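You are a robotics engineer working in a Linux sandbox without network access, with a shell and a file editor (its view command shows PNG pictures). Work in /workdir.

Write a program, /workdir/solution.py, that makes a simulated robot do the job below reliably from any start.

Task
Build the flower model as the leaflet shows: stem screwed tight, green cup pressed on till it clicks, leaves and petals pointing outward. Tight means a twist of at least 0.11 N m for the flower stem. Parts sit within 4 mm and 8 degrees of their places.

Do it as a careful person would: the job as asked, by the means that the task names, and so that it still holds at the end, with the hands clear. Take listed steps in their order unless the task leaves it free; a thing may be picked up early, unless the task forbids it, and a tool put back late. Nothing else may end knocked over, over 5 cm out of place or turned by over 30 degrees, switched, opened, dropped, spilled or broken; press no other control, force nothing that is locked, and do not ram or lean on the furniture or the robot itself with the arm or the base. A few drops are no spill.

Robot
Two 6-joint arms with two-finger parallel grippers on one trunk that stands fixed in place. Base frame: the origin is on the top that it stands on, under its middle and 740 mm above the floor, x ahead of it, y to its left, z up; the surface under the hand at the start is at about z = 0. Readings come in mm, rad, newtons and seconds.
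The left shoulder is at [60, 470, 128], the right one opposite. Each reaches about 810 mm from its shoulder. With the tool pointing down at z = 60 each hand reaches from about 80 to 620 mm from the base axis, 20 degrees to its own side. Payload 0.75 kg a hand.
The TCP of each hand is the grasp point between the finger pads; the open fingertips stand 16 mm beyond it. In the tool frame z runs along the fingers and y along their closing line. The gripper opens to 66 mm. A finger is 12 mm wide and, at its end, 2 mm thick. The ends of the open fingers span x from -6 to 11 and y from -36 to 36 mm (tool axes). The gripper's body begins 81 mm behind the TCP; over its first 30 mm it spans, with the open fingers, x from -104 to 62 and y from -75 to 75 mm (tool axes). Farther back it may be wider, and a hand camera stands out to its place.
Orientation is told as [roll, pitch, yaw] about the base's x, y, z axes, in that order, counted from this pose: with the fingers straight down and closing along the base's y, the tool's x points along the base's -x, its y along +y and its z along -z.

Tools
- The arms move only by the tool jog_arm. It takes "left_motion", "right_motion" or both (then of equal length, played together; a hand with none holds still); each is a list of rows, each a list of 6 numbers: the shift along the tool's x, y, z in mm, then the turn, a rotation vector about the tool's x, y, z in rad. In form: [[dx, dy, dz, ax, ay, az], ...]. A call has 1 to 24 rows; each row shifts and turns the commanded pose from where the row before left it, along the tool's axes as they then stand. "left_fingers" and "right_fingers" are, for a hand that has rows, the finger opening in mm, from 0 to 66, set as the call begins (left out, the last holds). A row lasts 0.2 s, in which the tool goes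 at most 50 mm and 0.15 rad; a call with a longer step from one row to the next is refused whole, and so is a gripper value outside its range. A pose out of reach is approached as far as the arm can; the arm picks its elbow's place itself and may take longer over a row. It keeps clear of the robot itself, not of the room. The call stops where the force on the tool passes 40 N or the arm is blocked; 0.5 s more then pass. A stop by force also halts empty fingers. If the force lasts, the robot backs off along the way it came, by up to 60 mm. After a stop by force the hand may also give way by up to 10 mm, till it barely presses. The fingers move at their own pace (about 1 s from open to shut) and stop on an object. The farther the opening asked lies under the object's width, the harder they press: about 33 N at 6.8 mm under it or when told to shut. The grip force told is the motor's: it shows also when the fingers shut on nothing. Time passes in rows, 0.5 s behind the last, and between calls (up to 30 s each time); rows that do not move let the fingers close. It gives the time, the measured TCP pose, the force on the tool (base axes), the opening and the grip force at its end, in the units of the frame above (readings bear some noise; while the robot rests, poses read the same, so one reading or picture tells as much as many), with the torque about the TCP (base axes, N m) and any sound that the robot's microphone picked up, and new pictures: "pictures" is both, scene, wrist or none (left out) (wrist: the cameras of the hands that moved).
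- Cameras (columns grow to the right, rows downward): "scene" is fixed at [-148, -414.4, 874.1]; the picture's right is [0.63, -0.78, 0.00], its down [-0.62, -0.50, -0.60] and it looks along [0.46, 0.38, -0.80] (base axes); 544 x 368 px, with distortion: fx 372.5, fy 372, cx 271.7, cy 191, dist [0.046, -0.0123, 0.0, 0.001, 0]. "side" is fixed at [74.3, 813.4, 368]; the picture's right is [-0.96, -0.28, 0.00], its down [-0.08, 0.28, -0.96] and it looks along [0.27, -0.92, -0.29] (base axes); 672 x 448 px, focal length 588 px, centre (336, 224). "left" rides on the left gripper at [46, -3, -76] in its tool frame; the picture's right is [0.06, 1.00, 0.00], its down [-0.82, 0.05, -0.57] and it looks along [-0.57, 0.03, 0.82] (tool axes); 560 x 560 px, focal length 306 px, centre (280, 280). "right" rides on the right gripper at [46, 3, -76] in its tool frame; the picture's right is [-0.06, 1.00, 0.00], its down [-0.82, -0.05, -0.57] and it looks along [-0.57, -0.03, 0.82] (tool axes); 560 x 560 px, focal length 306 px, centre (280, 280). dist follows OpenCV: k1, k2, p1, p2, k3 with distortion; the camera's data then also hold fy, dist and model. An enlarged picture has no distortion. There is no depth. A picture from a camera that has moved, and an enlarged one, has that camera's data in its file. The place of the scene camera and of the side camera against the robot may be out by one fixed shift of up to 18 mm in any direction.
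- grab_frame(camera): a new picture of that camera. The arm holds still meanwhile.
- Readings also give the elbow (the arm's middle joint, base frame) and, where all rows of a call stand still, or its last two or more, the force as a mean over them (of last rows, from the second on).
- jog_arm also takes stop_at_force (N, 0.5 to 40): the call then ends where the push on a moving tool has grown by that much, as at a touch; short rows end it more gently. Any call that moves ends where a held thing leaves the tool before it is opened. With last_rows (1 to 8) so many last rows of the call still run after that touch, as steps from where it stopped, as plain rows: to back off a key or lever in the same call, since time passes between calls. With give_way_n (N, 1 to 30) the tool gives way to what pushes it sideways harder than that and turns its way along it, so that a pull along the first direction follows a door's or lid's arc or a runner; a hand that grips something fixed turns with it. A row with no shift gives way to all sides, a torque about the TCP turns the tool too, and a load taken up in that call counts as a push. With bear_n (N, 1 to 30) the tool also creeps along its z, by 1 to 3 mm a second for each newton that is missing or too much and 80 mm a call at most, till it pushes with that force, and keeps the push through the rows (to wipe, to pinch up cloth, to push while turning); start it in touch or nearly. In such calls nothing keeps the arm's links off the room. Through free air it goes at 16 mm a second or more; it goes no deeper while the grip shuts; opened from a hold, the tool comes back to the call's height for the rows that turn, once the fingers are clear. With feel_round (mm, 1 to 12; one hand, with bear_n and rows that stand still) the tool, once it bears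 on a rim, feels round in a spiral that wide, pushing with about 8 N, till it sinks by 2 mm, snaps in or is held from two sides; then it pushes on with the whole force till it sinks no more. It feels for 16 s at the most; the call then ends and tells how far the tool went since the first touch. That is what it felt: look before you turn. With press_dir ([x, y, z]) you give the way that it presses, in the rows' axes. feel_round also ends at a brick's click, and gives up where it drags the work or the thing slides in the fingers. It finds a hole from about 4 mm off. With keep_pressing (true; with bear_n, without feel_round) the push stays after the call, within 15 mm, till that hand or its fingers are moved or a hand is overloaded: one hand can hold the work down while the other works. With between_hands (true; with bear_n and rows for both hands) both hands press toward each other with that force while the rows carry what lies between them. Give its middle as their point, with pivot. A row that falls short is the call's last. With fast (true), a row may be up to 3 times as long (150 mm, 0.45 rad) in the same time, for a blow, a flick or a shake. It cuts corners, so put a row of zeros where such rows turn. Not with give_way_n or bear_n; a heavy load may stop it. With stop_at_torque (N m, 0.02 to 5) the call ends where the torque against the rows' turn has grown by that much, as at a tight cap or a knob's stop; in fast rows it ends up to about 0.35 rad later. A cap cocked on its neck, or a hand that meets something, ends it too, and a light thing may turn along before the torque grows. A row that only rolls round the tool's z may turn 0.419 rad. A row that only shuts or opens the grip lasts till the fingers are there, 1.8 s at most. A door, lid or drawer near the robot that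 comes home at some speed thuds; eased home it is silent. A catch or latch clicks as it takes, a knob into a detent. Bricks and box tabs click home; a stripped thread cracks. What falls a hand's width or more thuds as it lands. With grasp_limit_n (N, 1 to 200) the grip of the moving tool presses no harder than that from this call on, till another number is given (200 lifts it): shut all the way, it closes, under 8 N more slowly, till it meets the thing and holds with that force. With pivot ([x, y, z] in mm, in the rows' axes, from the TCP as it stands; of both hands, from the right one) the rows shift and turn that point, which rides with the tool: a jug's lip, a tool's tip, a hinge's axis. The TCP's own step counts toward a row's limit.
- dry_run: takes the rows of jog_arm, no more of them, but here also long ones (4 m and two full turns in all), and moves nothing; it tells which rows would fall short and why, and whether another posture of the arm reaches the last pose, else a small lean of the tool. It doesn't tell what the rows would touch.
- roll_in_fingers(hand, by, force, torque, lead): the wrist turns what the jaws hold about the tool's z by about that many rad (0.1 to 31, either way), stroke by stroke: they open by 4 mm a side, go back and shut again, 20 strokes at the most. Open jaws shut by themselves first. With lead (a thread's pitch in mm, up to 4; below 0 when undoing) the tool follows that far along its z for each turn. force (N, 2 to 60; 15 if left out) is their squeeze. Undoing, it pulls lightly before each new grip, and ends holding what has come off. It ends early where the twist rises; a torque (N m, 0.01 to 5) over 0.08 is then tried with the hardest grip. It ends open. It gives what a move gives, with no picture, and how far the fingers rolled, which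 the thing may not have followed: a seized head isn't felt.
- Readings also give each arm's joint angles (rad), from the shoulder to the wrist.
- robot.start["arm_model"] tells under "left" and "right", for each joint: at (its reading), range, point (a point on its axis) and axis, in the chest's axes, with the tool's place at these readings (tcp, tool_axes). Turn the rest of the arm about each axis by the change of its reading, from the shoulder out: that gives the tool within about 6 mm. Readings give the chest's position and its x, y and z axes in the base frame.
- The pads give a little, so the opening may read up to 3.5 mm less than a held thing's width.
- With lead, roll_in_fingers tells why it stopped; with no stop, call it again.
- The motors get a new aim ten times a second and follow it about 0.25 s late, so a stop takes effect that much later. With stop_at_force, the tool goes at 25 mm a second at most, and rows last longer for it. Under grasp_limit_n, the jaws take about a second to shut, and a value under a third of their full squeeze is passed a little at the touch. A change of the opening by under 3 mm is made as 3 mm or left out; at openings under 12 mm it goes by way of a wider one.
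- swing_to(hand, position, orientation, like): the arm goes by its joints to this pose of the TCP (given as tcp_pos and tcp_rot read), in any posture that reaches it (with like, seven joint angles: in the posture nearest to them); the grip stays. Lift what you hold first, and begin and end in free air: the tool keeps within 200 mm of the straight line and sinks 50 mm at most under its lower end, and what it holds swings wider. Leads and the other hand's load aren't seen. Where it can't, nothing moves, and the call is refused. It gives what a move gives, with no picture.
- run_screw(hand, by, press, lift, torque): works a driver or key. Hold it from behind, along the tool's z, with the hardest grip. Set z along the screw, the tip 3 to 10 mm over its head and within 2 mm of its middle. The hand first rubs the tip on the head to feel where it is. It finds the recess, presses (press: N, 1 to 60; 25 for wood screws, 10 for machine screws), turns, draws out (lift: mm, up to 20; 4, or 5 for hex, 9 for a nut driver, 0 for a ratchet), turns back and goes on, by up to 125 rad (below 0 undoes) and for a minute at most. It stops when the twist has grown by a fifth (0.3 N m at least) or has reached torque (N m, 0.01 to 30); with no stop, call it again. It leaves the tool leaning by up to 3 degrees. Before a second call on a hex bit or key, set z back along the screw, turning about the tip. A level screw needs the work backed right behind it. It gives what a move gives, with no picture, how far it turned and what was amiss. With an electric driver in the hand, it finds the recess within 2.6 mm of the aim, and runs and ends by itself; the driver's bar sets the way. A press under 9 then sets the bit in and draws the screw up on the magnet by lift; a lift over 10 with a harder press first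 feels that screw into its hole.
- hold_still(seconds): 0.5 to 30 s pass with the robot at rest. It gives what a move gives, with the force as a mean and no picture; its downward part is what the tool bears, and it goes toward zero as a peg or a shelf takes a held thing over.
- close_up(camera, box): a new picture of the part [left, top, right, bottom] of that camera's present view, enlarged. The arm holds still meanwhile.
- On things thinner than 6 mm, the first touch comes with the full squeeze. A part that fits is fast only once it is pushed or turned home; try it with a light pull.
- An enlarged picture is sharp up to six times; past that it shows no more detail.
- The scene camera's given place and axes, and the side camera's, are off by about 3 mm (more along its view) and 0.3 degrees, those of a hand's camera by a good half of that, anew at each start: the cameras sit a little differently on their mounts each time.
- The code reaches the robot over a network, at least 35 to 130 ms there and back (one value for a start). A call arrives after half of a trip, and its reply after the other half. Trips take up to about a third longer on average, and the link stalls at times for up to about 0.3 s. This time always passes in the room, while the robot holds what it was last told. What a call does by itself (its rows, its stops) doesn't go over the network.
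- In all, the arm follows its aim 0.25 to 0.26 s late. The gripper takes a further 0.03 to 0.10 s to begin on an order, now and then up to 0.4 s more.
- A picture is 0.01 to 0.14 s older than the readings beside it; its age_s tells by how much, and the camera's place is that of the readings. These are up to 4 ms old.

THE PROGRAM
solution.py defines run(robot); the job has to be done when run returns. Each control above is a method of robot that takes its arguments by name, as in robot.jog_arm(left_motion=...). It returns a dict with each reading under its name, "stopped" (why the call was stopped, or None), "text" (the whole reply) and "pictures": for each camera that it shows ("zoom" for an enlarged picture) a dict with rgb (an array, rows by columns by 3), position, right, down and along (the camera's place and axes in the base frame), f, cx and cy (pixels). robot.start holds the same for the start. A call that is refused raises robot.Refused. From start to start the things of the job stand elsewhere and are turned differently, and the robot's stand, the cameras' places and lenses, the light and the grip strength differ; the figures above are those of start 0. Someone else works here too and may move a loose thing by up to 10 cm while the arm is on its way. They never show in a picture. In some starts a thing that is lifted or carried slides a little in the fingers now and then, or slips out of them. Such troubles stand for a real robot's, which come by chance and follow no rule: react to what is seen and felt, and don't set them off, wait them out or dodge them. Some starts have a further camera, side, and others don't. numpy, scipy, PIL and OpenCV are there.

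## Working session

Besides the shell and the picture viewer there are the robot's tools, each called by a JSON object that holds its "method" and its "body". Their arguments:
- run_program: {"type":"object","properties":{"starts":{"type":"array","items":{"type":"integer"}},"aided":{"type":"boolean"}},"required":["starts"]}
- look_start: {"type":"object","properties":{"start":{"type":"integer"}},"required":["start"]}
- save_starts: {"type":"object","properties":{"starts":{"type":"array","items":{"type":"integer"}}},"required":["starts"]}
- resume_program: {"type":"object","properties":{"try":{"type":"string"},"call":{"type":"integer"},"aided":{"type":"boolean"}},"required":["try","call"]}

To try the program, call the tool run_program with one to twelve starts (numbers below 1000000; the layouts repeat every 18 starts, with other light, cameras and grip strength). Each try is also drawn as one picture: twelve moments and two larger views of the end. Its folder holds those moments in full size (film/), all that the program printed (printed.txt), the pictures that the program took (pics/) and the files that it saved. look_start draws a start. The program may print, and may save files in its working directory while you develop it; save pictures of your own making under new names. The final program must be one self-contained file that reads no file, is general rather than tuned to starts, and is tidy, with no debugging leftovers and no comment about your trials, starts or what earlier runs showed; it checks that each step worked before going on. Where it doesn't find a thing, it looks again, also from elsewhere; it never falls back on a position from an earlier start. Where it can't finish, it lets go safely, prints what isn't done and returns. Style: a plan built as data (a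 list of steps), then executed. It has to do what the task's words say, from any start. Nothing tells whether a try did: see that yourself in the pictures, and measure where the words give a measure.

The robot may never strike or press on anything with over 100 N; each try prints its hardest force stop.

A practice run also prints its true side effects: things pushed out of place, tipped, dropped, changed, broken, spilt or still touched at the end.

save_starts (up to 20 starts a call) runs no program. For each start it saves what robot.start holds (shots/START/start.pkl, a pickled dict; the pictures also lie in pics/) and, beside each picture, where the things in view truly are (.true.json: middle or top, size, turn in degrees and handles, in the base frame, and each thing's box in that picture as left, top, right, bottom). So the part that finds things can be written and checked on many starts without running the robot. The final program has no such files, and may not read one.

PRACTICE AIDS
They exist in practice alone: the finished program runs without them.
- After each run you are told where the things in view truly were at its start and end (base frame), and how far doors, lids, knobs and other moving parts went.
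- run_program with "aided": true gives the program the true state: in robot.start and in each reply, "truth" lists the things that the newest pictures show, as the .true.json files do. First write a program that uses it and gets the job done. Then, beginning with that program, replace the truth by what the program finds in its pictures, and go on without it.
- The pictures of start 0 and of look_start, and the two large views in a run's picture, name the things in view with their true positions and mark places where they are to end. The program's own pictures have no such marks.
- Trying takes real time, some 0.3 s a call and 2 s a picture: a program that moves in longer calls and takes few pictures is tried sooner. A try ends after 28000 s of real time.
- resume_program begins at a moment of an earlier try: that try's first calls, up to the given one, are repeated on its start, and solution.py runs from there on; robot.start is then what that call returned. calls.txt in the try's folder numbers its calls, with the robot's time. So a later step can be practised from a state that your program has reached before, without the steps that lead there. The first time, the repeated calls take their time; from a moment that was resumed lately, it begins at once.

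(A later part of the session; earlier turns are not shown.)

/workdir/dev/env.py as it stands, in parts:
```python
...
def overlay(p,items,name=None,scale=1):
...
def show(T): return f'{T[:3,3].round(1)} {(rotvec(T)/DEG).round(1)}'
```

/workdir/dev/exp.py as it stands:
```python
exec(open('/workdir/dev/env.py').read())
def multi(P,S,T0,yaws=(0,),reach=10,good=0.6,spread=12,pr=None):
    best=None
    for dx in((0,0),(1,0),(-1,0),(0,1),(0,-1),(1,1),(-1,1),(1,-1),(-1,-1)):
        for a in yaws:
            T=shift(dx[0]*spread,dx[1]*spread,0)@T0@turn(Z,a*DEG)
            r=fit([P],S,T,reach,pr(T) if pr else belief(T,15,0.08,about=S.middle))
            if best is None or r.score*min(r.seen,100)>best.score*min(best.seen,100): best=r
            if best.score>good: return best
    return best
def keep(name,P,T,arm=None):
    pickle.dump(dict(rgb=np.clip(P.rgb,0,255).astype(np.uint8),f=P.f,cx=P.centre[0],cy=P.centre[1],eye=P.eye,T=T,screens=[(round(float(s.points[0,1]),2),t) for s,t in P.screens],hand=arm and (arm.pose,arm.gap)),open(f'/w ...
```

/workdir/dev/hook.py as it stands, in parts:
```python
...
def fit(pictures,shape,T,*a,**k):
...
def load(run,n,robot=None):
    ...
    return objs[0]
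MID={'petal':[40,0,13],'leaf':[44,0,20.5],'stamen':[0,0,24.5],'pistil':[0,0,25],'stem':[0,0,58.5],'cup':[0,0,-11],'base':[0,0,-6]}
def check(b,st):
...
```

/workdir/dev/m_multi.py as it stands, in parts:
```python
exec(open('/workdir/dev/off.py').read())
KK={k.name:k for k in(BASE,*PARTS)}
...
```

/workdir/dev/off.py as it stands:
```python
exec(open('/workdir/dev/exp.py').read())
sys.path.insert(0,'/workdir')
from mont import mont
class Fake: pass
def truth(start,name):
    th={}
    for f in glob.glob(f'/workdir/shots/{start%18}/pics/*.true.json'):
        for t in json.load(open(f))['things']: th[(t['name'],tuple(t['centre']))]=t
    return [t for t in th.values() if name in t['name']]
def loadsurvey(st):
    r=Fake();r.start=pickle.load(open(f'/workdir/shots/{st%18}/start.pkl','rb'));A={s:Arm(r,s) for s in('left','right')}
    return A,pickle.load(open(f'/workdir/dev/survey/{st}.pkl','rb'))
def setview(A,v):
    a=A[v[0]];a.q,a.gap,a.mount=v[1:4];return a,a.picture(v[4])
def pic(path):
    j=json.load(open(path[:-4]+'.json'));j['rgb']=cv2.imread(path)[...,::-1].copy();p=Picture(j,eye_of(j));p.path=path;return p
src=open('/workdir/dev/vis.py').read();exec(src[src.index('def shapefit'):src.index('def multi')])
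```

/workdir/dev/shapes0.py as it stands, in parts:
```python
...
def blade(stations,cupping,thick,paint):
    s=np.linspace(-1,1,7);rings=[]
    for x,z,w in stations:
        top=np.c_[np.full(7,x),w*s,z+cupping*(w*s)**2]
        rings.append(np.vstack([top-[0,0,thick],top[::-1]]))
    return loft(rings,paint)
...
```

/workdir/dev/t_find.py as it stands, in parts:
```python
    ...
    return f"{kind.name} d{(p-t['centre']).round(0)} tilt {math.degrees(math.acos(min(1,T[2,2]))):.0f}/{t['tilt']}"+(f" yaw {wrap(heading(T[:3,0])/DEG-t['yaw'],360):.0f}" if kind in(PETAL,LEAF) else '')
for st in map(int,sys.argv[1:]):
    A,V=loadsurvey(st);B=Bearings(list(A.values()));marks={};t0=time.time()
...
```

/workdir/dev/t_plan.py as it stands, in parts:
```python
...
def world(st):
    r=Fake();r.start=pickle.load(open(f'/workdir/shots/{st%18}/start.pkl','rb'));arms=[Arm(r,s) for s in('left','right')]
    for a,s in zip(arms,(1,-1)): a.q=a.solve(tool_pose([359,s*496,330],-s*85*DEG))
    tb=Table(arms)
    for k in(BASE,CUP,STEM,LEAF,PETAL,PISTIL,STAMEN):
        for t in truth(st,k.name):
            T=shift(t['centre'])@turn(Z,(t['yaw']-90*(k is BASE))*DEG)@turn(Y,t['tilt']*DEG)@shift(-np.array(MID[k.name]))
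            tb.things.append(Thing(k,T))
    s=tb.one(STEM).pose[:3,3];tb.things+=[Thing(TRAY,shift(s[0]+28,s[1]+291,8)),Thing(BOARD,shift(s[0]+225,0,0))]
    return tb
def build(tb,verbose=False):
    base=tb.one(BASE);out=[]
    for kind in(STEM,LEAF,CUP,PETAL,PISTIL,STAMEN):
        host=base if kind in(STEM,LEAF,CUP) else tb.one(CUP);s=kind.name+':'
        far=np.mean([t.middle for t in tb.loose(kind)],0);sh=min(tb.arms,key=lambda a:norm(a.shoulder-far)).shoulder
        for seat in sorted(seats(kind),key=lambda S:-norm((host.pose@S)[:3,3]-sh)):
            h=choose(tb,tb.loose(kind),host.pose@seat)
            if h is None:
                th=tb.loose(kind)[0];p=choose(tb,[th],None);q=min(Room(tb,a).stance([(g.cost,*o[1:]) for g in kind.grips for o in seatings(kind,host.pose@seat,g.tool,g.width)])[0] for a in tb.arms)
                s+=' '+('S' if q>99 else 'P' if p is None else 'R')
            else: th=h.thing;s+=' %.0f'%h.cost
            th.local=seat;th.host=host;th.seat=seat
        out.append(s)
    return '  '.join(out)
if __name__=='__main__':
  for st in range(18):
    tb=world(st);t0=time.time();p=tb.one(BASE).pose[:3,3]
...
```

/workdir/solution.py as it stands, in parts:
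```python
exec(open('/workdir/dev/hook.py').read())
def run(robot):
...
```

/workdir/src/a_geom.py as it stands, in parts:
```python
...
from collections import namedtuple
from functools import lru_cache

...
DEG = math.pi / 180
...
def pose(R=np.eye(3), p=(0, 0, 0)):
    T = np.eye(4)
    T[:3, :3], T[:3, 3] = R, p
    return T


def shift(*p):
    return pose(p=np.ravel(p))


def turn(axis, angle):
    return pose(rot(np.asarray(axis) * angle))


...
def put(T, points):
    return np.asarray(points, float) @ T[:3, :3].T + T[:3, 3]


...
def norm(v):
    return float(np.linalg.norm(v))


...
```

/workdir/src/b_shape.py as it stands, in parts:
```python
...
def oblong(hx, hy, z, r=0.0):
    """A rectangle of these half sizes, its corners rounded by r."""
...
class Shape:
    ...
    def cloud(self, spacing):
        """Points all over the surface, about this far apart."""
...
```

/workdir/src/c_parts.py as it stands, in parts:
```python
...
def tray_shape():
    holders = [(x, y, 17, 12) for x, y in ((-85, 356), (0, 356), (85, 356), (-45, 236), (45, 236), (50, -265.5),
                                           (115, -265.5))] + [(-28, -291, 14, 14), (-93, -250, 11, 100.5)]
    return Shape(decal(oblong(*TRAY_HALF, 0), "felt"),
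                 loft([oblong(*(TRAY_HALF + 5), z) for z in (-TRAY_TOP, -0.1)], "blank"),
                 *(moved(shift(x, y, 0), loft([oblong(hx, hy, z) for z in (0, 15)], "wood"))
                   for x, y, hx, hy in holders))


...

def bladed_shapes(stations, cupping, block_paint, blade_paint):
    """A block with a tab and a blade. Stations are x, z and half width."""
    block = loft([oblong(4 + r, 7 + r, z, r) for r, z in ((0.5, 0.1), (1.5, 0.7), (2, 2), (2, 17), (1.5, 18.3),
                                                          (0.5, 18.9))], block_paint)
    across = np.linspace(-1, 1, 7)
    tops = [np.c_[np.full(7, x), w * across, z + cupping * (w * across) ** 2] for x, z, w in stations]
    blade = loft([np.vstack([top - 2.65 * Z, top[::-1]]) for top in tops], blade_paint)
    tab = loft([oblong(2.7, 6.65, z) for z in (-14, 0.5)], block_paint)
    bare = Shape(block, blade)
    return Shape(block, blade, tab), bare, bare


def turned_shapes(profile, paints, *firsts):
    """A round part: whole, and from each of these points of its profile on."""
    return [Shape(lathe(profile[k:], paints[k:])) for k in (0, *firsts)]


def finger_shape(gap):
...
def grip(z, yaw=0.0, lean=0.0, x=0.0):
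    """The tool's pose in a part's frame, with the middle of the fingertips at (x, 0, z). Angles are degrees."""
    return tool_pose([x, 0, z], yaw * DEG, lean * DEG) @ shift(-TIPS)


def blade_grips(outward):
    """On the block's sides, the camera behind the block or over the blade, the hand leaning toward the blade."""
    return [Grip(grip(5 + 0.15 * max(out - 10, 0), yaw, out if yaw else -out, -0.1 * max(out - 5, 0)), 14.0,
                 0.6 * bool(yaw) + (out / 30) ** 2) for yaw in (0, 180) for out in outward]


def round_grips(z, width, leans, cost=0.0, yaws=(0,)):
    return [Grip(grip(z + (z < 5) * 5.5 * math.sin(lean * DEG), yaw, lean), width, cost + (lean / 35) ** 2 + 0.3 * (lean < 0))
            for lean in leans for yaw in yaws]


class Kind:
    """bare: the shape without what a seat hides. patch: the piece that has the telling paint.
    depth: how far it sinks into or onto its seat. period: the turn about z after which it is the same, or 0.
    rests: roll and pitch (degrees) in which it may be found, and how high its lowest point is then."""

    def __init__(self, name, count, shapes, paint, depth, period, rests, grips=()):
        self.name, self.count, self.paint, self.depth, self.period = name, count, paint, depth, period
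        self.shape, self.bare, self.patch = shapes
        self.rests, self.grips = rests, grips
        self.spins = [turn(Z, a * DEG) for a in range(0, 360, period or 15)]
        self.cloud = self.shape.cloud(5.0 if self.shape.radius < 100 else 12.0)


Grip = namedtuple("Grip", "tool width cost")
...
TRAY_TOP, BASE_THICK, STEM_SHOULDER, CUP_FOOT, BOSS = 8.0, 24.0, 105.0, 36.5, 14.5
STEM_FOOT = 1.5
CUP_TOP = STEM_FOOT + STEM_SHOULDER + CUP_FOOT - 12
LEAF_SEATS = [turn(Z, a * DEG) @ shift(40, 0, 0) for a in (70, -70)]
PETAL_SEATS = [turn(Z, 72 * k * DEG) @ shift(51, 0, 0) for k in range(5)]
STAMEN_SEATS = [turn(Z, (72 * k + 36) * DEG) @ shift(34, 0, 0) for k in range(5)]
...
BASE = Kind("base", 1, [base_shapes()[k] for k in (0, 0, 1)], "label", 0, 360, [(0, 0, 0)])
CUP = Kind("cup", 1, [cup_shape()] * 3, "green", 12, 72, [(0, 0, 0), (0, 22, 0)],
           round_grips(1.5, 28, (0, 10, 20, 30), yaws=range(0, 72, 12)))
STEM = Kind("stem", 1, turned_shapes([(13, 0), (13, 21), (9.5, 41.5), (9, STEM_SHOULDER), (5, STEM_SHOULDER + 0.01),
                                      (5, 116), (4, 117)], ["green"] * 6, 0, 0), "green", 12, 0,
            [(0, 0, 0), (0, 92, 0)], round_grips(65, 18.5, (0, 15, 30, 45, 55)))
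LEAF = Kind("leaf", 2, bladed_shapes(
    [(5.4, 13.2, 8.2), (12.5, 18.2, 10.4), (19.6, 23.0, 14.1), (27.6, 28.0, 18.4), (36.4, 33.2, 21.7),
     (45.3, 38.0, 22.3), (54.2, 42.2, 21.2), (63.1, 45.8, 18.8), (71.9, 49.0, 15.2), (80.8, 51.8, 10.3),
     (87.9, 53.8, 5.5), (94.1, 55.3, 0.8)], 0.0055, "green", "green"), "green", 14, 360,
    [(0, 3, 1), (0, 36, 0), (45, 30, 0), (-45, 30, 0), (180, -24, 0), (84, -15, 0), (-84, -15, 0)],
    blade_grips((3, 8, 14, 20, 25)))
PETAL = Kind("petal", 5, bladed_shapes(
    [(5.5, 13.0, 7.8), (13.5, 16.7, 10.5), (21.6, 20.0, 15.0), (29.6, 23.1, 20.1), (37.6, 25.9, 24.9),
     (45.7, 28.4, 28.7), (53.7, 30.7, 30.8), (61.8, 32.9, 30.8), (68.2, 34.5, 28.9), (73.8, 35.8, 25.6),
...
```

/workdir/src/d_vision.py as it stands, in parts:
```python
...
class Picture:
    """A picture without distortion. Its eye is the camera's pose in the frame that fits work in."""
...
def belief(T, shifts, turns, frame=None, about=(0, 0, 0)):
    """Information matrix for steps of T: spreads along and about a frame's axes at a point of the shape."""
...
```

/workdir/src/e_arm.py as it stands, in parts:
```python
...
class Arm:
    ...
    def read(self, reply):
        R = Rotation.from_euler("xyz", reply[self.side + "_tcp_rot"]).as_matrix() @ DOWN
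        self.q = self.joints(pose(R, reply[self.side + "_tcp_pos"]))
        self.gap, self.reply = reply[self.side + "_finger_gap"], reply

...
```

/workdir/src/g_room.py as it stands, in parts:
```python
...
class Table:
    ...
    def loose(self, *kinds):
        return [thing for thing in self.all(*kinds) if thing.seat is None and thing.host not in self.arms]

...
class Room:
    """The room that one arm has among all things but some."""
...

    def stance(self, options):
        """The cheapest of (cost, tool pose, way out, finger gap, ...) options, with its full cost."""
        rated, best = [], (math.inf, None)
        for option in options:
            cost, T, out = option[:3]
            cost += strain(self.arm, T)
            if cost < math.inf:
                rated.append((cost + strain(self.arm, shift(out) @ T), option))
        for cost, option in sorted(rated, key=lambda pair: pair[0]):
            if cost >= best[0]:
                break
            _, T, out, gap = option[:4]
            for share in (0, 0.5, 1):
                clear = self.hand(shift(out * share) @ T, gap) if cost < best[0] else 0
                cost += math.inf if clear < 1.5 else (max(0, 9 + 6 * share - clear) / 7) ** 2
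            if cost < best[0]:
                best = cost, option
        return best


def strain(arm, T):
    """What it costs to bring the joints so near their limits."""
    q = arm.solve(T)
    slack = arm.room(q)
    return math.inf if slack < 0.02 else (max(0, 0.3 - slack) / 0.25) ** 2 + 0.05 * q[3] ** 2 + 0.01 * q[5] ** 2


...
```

View /workdir/v/a.png

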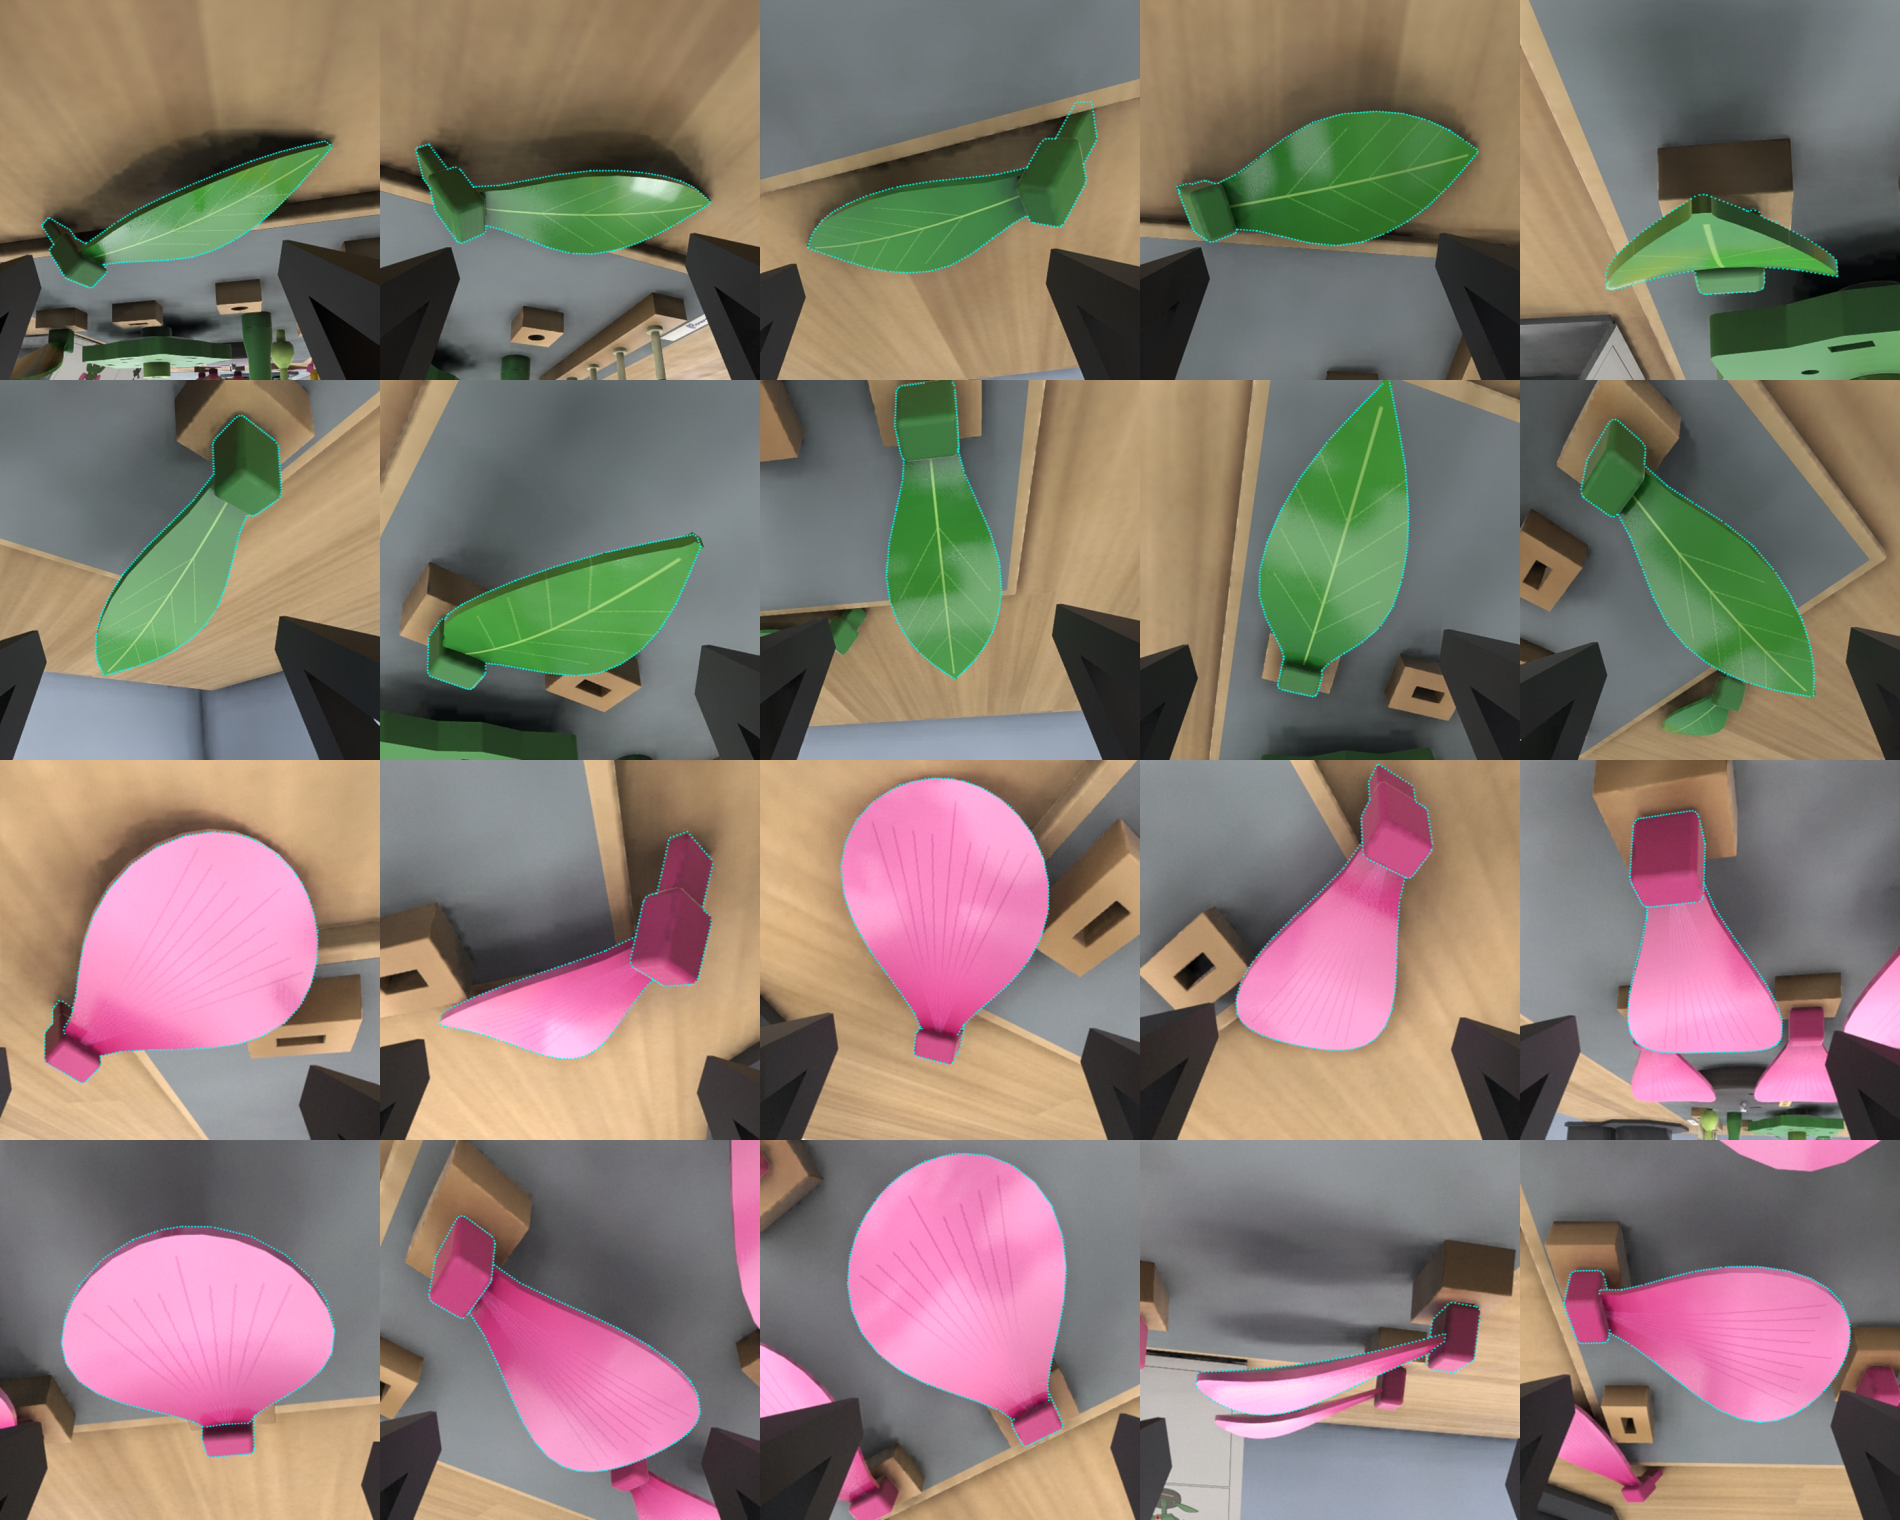

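```bash
cd /workdir; python3 - <<'E'
import numpy as np,textwrap
L=np.array([[5.4, 13.2, 8.0], [12.4, 17.9, 10.1], [19.4, 22.4, 13.8], [27.3, 27.1, 18.0], [36.0, 32.0, 21.1], [44.7, 36.5, 21.8], [53.5, 40.7, 20.7], [62.3, 44.4, 18.3], [70.9, 47.7, 14.8], [79.7, 50.6, 9.9], [86.7, 52.6, 5.0], [92.8, 54.2, 0.5]])*1.01
P=np.array([[5.5, 12.8, 7.8], [13.4, 16.4, 10.4], [21.5, 19.8, 14.9], [29.4, 22.9, 20.0], [37.4, 25.7, 24.7], [45.4, 28.3, 28.4], [53.3, 30.7, 30.5], [61.4, 32.8, 30.5], [67.7, 34.2, 28.6], [73.3, 35.4, 25.4], [78.1, 36.3, 20.7], [82.1, 37.0, 14.5], [84.5, 37.3, 7.6], [85.3, 37.4, 2.1]])*1.009
def f(A):
    items=['(%.1f, %.1f, %.1f)'%tuple(r) for r in A];rows=[', '.join(items[k:k+5]) for k in range(0,len(items),5)]
    return '    ['+',\n     '.join(rows)+']'
s=open('src/c_parts.py').read()
s=s[:s.index('LEAF = Kind')]+'''LEAF = Kind("leaf", 2, bladed_shapes(
'''+f(L)+''', "green", "green"), "green", 14, 360,
    [(0, 3, 1), (0, 35, 0), (45, 30, 0), (-45, 30, 0), (180, -24, 0), (84, -15, 0), (-84, -15, 0)],
    blade_grips((20, 25), (4, 9, 14, 20, 25)), blade_grips(range(-75, 26, 15), range(-75, 26, 15)))
PETAL = Kind("petal", 5, bladed_shapes(
'''+f(P)+''', "magenta", "pink"), "pink", 14, 360,
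    [(0, 3, 1), (0, 26, 0), (40, 22, 0), (-40, 22, 0), (180, -18, 0), (84, -20, 0), (-84, -20, 0)],
    blade_grips(range(-40, 21, 10), range(-40, 21, 10)), blade_grips(range(-70, 21, 15), range(-70, 21, 15)))
PISTIL = Kind("pistil", 1, turned_shapes(
    [(4, -14), (5, -13), (5, 0), (8, 0.01), (12.2, 5.3), (13, 15), (9, 24), (4, 30), (4, 48.7), (8, 52.7), (8, 61.8),
     (5.4, 64)], ["lime"] * 11, 3, 0), "lime", 14, 0, [(0, 0, 0), (0, 96, 0)],
    round_grips(7, 26, (0, 15, 30, 40, 50, 58, -15, -30, -40, -50)), round_grips(12, 26, LEVEL_LEANS))
STAMEN = Kind("stamen", 5, turned_shapes(
    [(2, -14), (3, -13), (3, 0), (5.2, 0.01), (5.2, 2.9), (2.8, 2.91), (2.8, 36), (6.4, 38.5), (6.8, 45), (6.45, 52.2),
     (3, 56)], ["cream"] * 6 + ["yellow"] * 4, 3, 6), "yellow", 14, 0, [(0, 0, 1), (0, 89, 0)],
    round_grips(40, 13.6, (0, 10, 20, 30, 40, 50, -15, -30, -45)), round_grips(45, 13.6, LEVEL_LEANS))
'''
s=s.replace("def bladed_shapes(stations, cupping, block_paint","def bladed_shapes(stations, block_paint").replace("z + cupping *","z + 0.007 *").replace("top - 2.65 * Z","top - 2.7 * Z").replace("oblong(2.7, 6.65, z)","oblong(2.7, 6.8, z)")
a=s.index('def blade_grips');b=s.index('def round_grips')
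s=s[:a]+'''def blade_grips(behind, over):
    """On the block's sides, the camera behind the block or over the blade. The hand leans toward the blade by these."""
    return [Grip(grip(5 + 0.15 * max(out - 10, 0), yaw, out if yaw else -out, -0.1 * max(out - 5, 0)), 18.0,
                 0.6 * bool(yaw) + (out / 30) ** 2) for yaw, outward in ((0, behind), (180, over)) for out in outward]


'''+s[b:]
s=s.replace('''rests, grips=()):''','''rests, grips=(), other_grips=()):''').replace("self.rests, self.grips = rests, grips","self.rests, self.grips, self.all_grips = rests, grips, [*grips, *other_grips]")
s=s.replace('''how high its lowest point is then."""''','''how high its lowest point is then.
    grips: those by which it can be seated. other_grips only serve to lay it down anew."""''')
s=s.replace("round_grips(65, 18.5, (0, 15, 30, 45, 55)))","round_grips(65, 18.5, (0, 15, 30, 45, 55)), round_grips(50, 18.5, LEVEL_LEANS))")
s=s.replace("STEM_FOOT = 1.5\n","STEM_FOOT = 1.5\nLEVEL_LEANS = (70, 85, 100, -70, -85, -100)\n")
s=s.replace("+ [(-28, -291, 14, 14), (-93, -250, 11, 100.5)]","+ [(-28, -291, 14, 14), (-93, -250, 11, 100.5)]")
open('src/c_parts.py','w').write(s)
s=open('dev/hook.py').read().replace("'stamen':[0,0,24.5]","'stamen':[0,0,21]").replace("'cup':[0,0,-11]","'cup':[0,0,-11]");open('dev/hook.py','w').write(s)
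E
cat > /tmp/l.py <<'E'
exec(open('/workdir/dev/off.py').read())
ims=[]
for n in ['leafown0','leafown1']:
    d=pickle.load(open(f'dev/views/{n}.pkl','rb'));P=Picture(d,d['eye']);H=d['hand'][0]
    P.screens=[(finger_shape(d['hand'][1]),H)];T=d['T'];print(d['hand'][1])
    f=fit([P],LEAF.shape,T,8,belief(T,(3,0.7,3),np.array([2,10,2])*DEG,H,about=put(inv(T)@H,[3.5,0,14])));print(f.score,show(inv(T)@f.pose),show(inv(H)@f.pose),np.sqrt(np.diag(np.linalg.inv(f.information))))
    ims.append(overlay(P,[(LEAF.shape,f.pose)]))
cv2.imwrite('v/a.png',np.hstack(ims))
E
python3 /tmp/l.py
```

```text
12.4
0.8705398616721304 [-5.  -0.  -2.6] [-1.1  7.6  0.4] [-0.2  0.  23.4] [178.8  -0.5  -3.7] [0.14 0.35 0.32 0.01 0.01 0.01]
12.4
0.8462763728320676 [-5.3 -0.2 -3.2] [-0.5  7.4  1. ] [-0.5  0.2 24. ] [179.4  -1.5  -4.1] [0.18 0.38 0.37 0.01 0.01 0.01]
```

View /workdir/v/a.png

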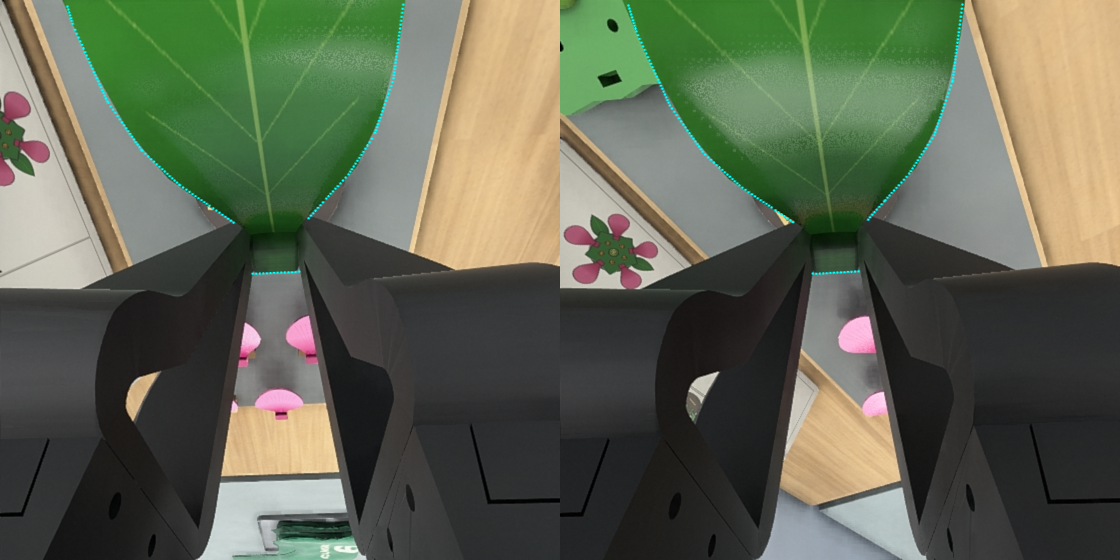

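```bash
cd /workdir; sed -i 's/-0.1 \* max(out - 5, 0)), 18.0,/-0.1 * max(out - 5, 0)), 14.0,/' src/c_parts.py
sed -i 's/slack < 0.02 else (max(0, 0.3 - slack) \/ 0.25) \*\* 2/slack < least else (max(0, 0.35 - slack) \/ 0.25) ** 2/; s/^def strain(arm, T):/def strain(arm, T, least):/; s/strain(self.arm, T)/strain(self.arm, T, slack)/; s/strain(self.arm, shift(out) @ T)/strain(self.arm, shift(out) @ T, slack - 0.06)/; s/def stance(self, options):/def stance(self, options, slack=0.1):/' src/g_room.py
cat > src/h_choose.py <<'E'


# ----------------------------------------------------------------------------
# Choosing: which arm takes which part by which grip.
# ----------------------------------------------------------------------------
Handling = namedtuple("Handling", "cost arm thing grip tool opening")
APPROACH = 45.0


def takings(kind, T, grip):
    """Ways to bring open fingers to this grip on a part that lies at T."""
    for spin in kind.spins:
        tool = T @ spin @ grip.tool
        if tool[2, 2] < -0.3:
            for spare, cost in ((18, 0), (11, 0.8)):
                yield cost + tool[2, 1] ** 2, tool, -APPROACH * tool[:3, 2], grip.width + spare, spin


def seatings(kind, seat, grip):
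    """Ways to seat a part that is held by this grip."""
    return [(0, seat @ spin @ grip.tool, Z * (kind.depth + 12), grip.width + 8, spin) for spin in kind.spins]


def choose(table, things, grips, onward):
    """The best handling of one of these things, or None. onward(room, grip) is the cost of what follows."""
    best = Handling(math.inf, *[None] * 5)
    for arm in table.arms:
        near = [(thing, Room(table, arm, thing)) for thing in things if norm(thing.middle - arm.shoulder) < 800]
        room = Room(table, arm, *things[:len(things) == 1])
        for grip in sorted(grips, key=lambda each: each.cost):
            for thing, around in near:
                if grip.cost < best.cost:
                    cost, option = around.stance(takings(thing.kind, thing.pose, grip))
                    cost += grip.cost + 2 * thing.failures
                    if cost < best.cost:
                        cost += onward(room, grip)
                    if cost < best.cost:
                        best = Handling(cost, arm, thing, grip, option[1], option[3])
    return best if best.arm else None


def lay_bys(table, thing, seat):
    """Free places where the thing could lie so that it can be taken to its seat: (cost, pose), cheapest first."""
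    kind, places = thing.kind, []
    rooms = [Room(table, arm, thing) for arm in table.arms]
    endings = sorted(((grip.cost + room.stance(seatings(kind, seat, grip))[0], room, grip)
                      for room in rooms for grip in kind.grips), key=lambda ending: ending[0])
    endings = [ending for ending in endings if ending[0] < endings[0][0] + 2.5][:8]
    lying = turn(Y, kind.rests[0 if kind is CUP else 1][1] * DEG)
    lying = shift(-put(lying, kind.shape.middle) * [1, 1, 0] - Z * put(lying, kind.cloud)[:, 2].min()) @ lying
    for x, y, yaw in product(range(110, 480, 45), range(-405, 406, 45), range(0, 360, 40)):
        T = shift(x, y, 0) @ turn(Z, yaw * DEG) @ lying
        points = put(T, kind.cloud[::5])
        floor = table.floor(np.vstack([points + [12, 12, 0], points - [12, 12, 0]]))
        if np.ptp(floor) or rooms[0].tree.query(points, distance_upper_bound=25)[0].min() < 22:
            continue
        T, best = shift(0, 0, np.max(floor)) @ T, math.inf
        for cost, room, grip in endings:
            if cost < best and norm(T[:3, 3] - room.arm.shoulder) < 700:
                best = min(best, cost + room.stance(takings(kind, T, grip), 0.25)[0])
        if best < math.inf:
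            places.append((best, T))
    return sorted(places, key=lambda place: place[0])


def layings(kind, places, grip):
    """Ways to lay a part that is held by this grip at one of these places."""
    return [(cost + more, *option) for cost, T in places for more, *option in takings(kind, T, grip) if more < 0.1]


def seats(kind):
    """The kind's seats, in the frame of the base or, for what goes on it, of the cup."""
    return {STEM: [shift(0, 0, STEM_FOOT)], LEAF: LEAF_SEATS,
            CUP: [shift(0, 0, CUP_TOP) @ turn(Z, 36 * DEG)], PETAL: PETAL_SEATS,
            PISTIL: [shift(0, 0, BOSS)], STAMEN: STAMEN_SEATS}[kind]


def host_of(kind):
    return BASE if kind in (STEM, LEAF, CUP) else CUP
E
sed -i 's/^from functools import lru_cache/from functools import lru_cache\nfrom itertools import product/' src/a_geom.py
python3 - <<'E'
s=open('/workdir/dev/t_plan.py').read()
a=s.index('            h=choose');b=s.index('            th.local=seat')
s=s[:a]+'''            S=host.pose@seat;h=choose(tb,tb.loose(kind),kind.grips,lambda room,g:room.stance(seatings(kind,S,g))[0])
            if h is None:
                th=tb.loose(kind)[0];t0=time.time();pl=lay_bys(tb,th,S);t1=time.time()
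                h=choose(tb,[th],kind.all_grips,lambda room,g:room.stance(layings(kind,pl[:150],g))[0]) if pl else None
                s+=f' R[{len(pl)},{h and round(h.cost)},{t1-t0:.0f}+{time.time()-t1:.0f}s]'
            else: th=h.thing;s+=' %.0f'%h.cost
'''+s[b:]
s=s.replace("shift(s[0]+28,s[1]+291,8)","shift(s[0]+40,s[1]+200,8)").replace("'stamen':[0,0,24.5]","'stamen':[0,0,21]").replace("'cup':[0,0,-11]","'cup':[-7,0,-11]")
s=s.replace("t['yaw']-90*(k is BASE)","t['yaw']-90*(k is BASE)+90*(k is CUP)")
open('/workdir/dev/t_plan.py','w').write(s)
E
time python3 dev/t_plan.py
```

```text
0 [556, 537] stem: 0  leaf: R[27,2,0+0s] R[25,3,0+0s]  cup: 0  petal: 2 3 R[74,2,0+0s] 2 1  pistil: 2  stamen: 1 2 1 0 0 3s
1 [442, 651] stem: 1  leaf: R[15,2,0+0s] R[15,2,0+0s]  cup: 1  petal: 0 0 1 1 1  pistil: 2  stamen: 0 1 1 2 1 1s
2 [432, 618] stem: 1  leaf: R[20,2,0+0s] R[71,2,0+0s]  cup: 1  petal: 0 0 1 1 1  pistil: 2  stamen: 1 1 2 1 1 2s
3 [572, 490] stem: 0  leaf: 1 1  cup: 0  petal: 2 4 R[73,1,0+0s] 1 2  pistil: 3  stamen: 1 1 0 0 0 2s
4 [541, 536] stem: 0  leaf: 1 1  cup: 0  petal: 2 3 5 1 1  pistil: 1  stamen: 2 3 1 0 0 1s
5 [510, 556] stem: 0  leaf: 8 1  cup: 0  petal: 1 2 1 1 1  pistil: 1  stamen: 2 2 2 0 0 1s
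6 [485, 511] stem: 0  leaf: R[1,None,0+0s] 1  cup: 0  petal: 1 1 1 1 1  pistil: 1  stamen: 1 2 1 0 0 2s
7 [535, 495] stem: 0  leaf: 1 1  cup: 0  petal: 2 2 4 1 1  pistil: R[0,None,1+0s]  stamen: 1 1 0 0 0 3s
8 [534, 558] stem: 0  leaf: R[3,4,0+0s] 1  cup: 0  petal: 2 2 2 1 1  pistil: 1  stamen: 2 3 1 1 0 2s
9 [425, 627] stem: 1  leaf: R[25,2,0+0s] 2  cup: 1  petal: 0 1 1 1 1  pistil: 2  stamen: 0 1 2 1 1 1s
10 [547, 572] stem: 0  leaf: 2 1  cup: 0  petal: 2 2 R[35,1,0+0s] 2 1  pistil: R[0,None,1+0s]  stamen: 2 3 1 1 0 3s
11 [504, 516] stem: 0  leaf: 3 1  cup: 0  petal: 1 1 1 1 1  pistil: 1  stamen: 1 1 1 0 0 1s
12 [478, 506] stem: 0  leaf: 3 1  cup: 0  petal: 1 1 1 1 1  pistil: 3  stamen: 1 1 0 0 1 2s
13 [454, 576] stem: 0  leaf: R[12,3,0+0s] 1  cup: 0  petal: 1 0 1 1 1  pistil: 2  stamen: 3 2 2 0 0 2s
14 [548, 560] stem: 0  leaf: R[24,2,0+0s] 1  cup: 0  petal: 2 3 R[54,1,0+0s] 2 1  pistil: 1  stamen: 2 3 1 0 0 2s
15 [567, 538] stem: 0  leaf: 2 2  cup: 0  petal: 2 4 R[48,1,0+0s] 1 2  pistil: 1  stamen: 2 2 1 0 0 2s
16 [467, 552] stem: 0  leaf: R[25,2,0+0s] 1  cup: 0  petal: 1 1 1 1 1  pistil: 1  stamen: 2 2 2 0 0 2s
17 [479, 545] stem: 0  leaf: R[19,2,0+0s] 1  cup: 0  petal: 1 1 1 1 1  pistil: 1  stamen: 2 3 1 0 0 2s
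real	0m34.188s
user	0m45.384s
sys	0m0.328s
```

```bash
cd /workdir; python3 - <<'E'
s=open('/workdir/src/h_choose.py').read()
s=s.replace("    endings = [ending for ending in endings if ending[0] < endings[0][0] + 2.5][:8]\n","")
s=s.replace("range(110, 480, 45), range(-405, 406, 45), range(0, 360, 40)","range(70, 500, 30), range(-405, 406, 30), range(0, 360, 30)").replace(".min() < 22",".min() < 18").replace("grip), 0.25)","grip), 0.2)")
s=s.replace('''        T, best = shift(0, 0, np.max(floor)) @ T, math.inf
        for cost, room, grip in endings:
            if cost < best and norm(T[:3, 3] - room.arm.shoulder) < 700:
                best = min(best, cost + room.stance(takings(kind, T, grip), 0.2)[0])
        if best < math.inf:
            places.append((best, T))
    return sorted(places, key=lambda place: place[0])
''','''        yield shift(0, 0, np.max(floor)) @ T
''')
a=s.index('def lay_bys');b=s.index('def layings')
s=s[:a]+'''def free_places(room, kind):
    """Poses in which a part could lie flat and clear of everything, in mixed order."""
    lying = turn(Y, kind.rests[0 if kind is CUP else 1][1] * DEG)
    lying = shift(-put(lying, kind.shape.middle) * [1, 1, 0] - Z * put(lying, kind.cloud)[:, 2].min()) @ lying
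    for x, y, yaw in np.random.default_rng(0).uniform((60, -420, 0), (500, 420, 2 * math.pi), (8000, 3)):
        T = shift(x, y, 0) @ turn(Z, yaw) @ lying
        points = put(T, kind.cloud[::5])
        floor = room.table.floor(np.vstack([points + [4, 4, 0], points - [16, 16, 0], points + [16, -16, 0]]))
        if not np.ptp(floor) and room.tree.query(points, distance_upper_bound=20)[0].min() > 18:
            yield shift(0, 0, np.max(floor)) @ T


def lay_bys(table, thing, seat):
    """Places that the thing can be taken to its seat from: (cost, pose), cheapest first."""
    kind, places = thing.kind, []
    rooms = [Room(table, arm, thing) for arm in table.arms]
    endings = sorted(((grip.cost + room.stance(seatings(kind, seat, grip), 0.12)[0], room, grip)
                      for room in rooms for grip in kind.grips), key=lambda ending: ending[0])
    for T in free_places(rooms[0], kind):
        best = math.inf
        for cost, room, grip in endings:
            if cost < best and norm(T[:3, 3] - room.arm.shoulder) < 700:
                best = min(best, cost + room.stance(takings(kind, T, grip), 0.2)[0])
        if best < math.inf:
            places.append((best, T))
        if len(places) == (300 if kind.period else 40):
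            break
    return sorted(places, key=lambda place: place[0])


'''+s[b:]
s=s.replace("points + [4, 4, 0], points - [16, 16, 0], points + [16, -16, 0]","points + [8, 8, 0], points - [8, 8, 0]")
open('/workdir/src/h_choose.py','w').write(s)
s=open('/workdir/src/a_geom.py').read().replace("from itertools import product\n","");open('/workdir/src/a_geom.py','w').write(s)
s=open('/workdir/dev/t_plan.py').read().replace("pl[:150]","pl").replace("for st in range(18)","for st in map(int,sys.argv[1:])");open('/workdir/dev/t_plan.py','w').write(s)
E
time python3 dev/t_plan.py 0 1 6 7 8 10 13
```

```text
0 [556, 537] stem: 0  leaf: R[288,2,2+0s] R[238,3,1+0s]  cup: 0  petal: 2 3 R[300,2,1+0s] 2 1  pistil: 2  stamen: 1 2 1 0 0 6s
1 [442, 651] stem: 1  leaf: R[205,2,1+0s] R[205,2,1+0s]  cup: 1  petal: 0 0 1 1 1  pistil: 2  stamen: 0 1 1 2 1 4s
6 [485, 511] stem: 0  leaf: R[59,2,1+0s] 1  cup: 0  petal: 1 1 1 1 1  pistil: 1  stamen: 1 2 1 0 0 3s
7 [535, 495] stem: 0  leaf: 1 1  cup: 0  petal: 2 2 4 1 1  pistil: R[40,10,2+0s]  stamen: 1 1 0 0 0 4s
8 [534, 558] stem: 0  leaf: R[173,2,1+0s] 1  cup: 0  petal: 2 2 2 1 1  pistil: 1  stamen: 2 3 1 1 0 3s
10 [547, 572] stem: 0  leaf: 2 1  cup: 0  petal: 2 2 R[267,1,1+0s] 2 1  pistil: R[40,11,1+0s]  stamen: 2 3 1 1 0 5s
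13 [454, 576] stem: 0  leaf: R[177,2,2+0s] 1  cup: 0  petal: 1 0 1 1 1  pistil: 2  stamen: 3 2 2 0 0 5s
real	0m28.911s
user	0m34.768s
sys	0m0.112s
```

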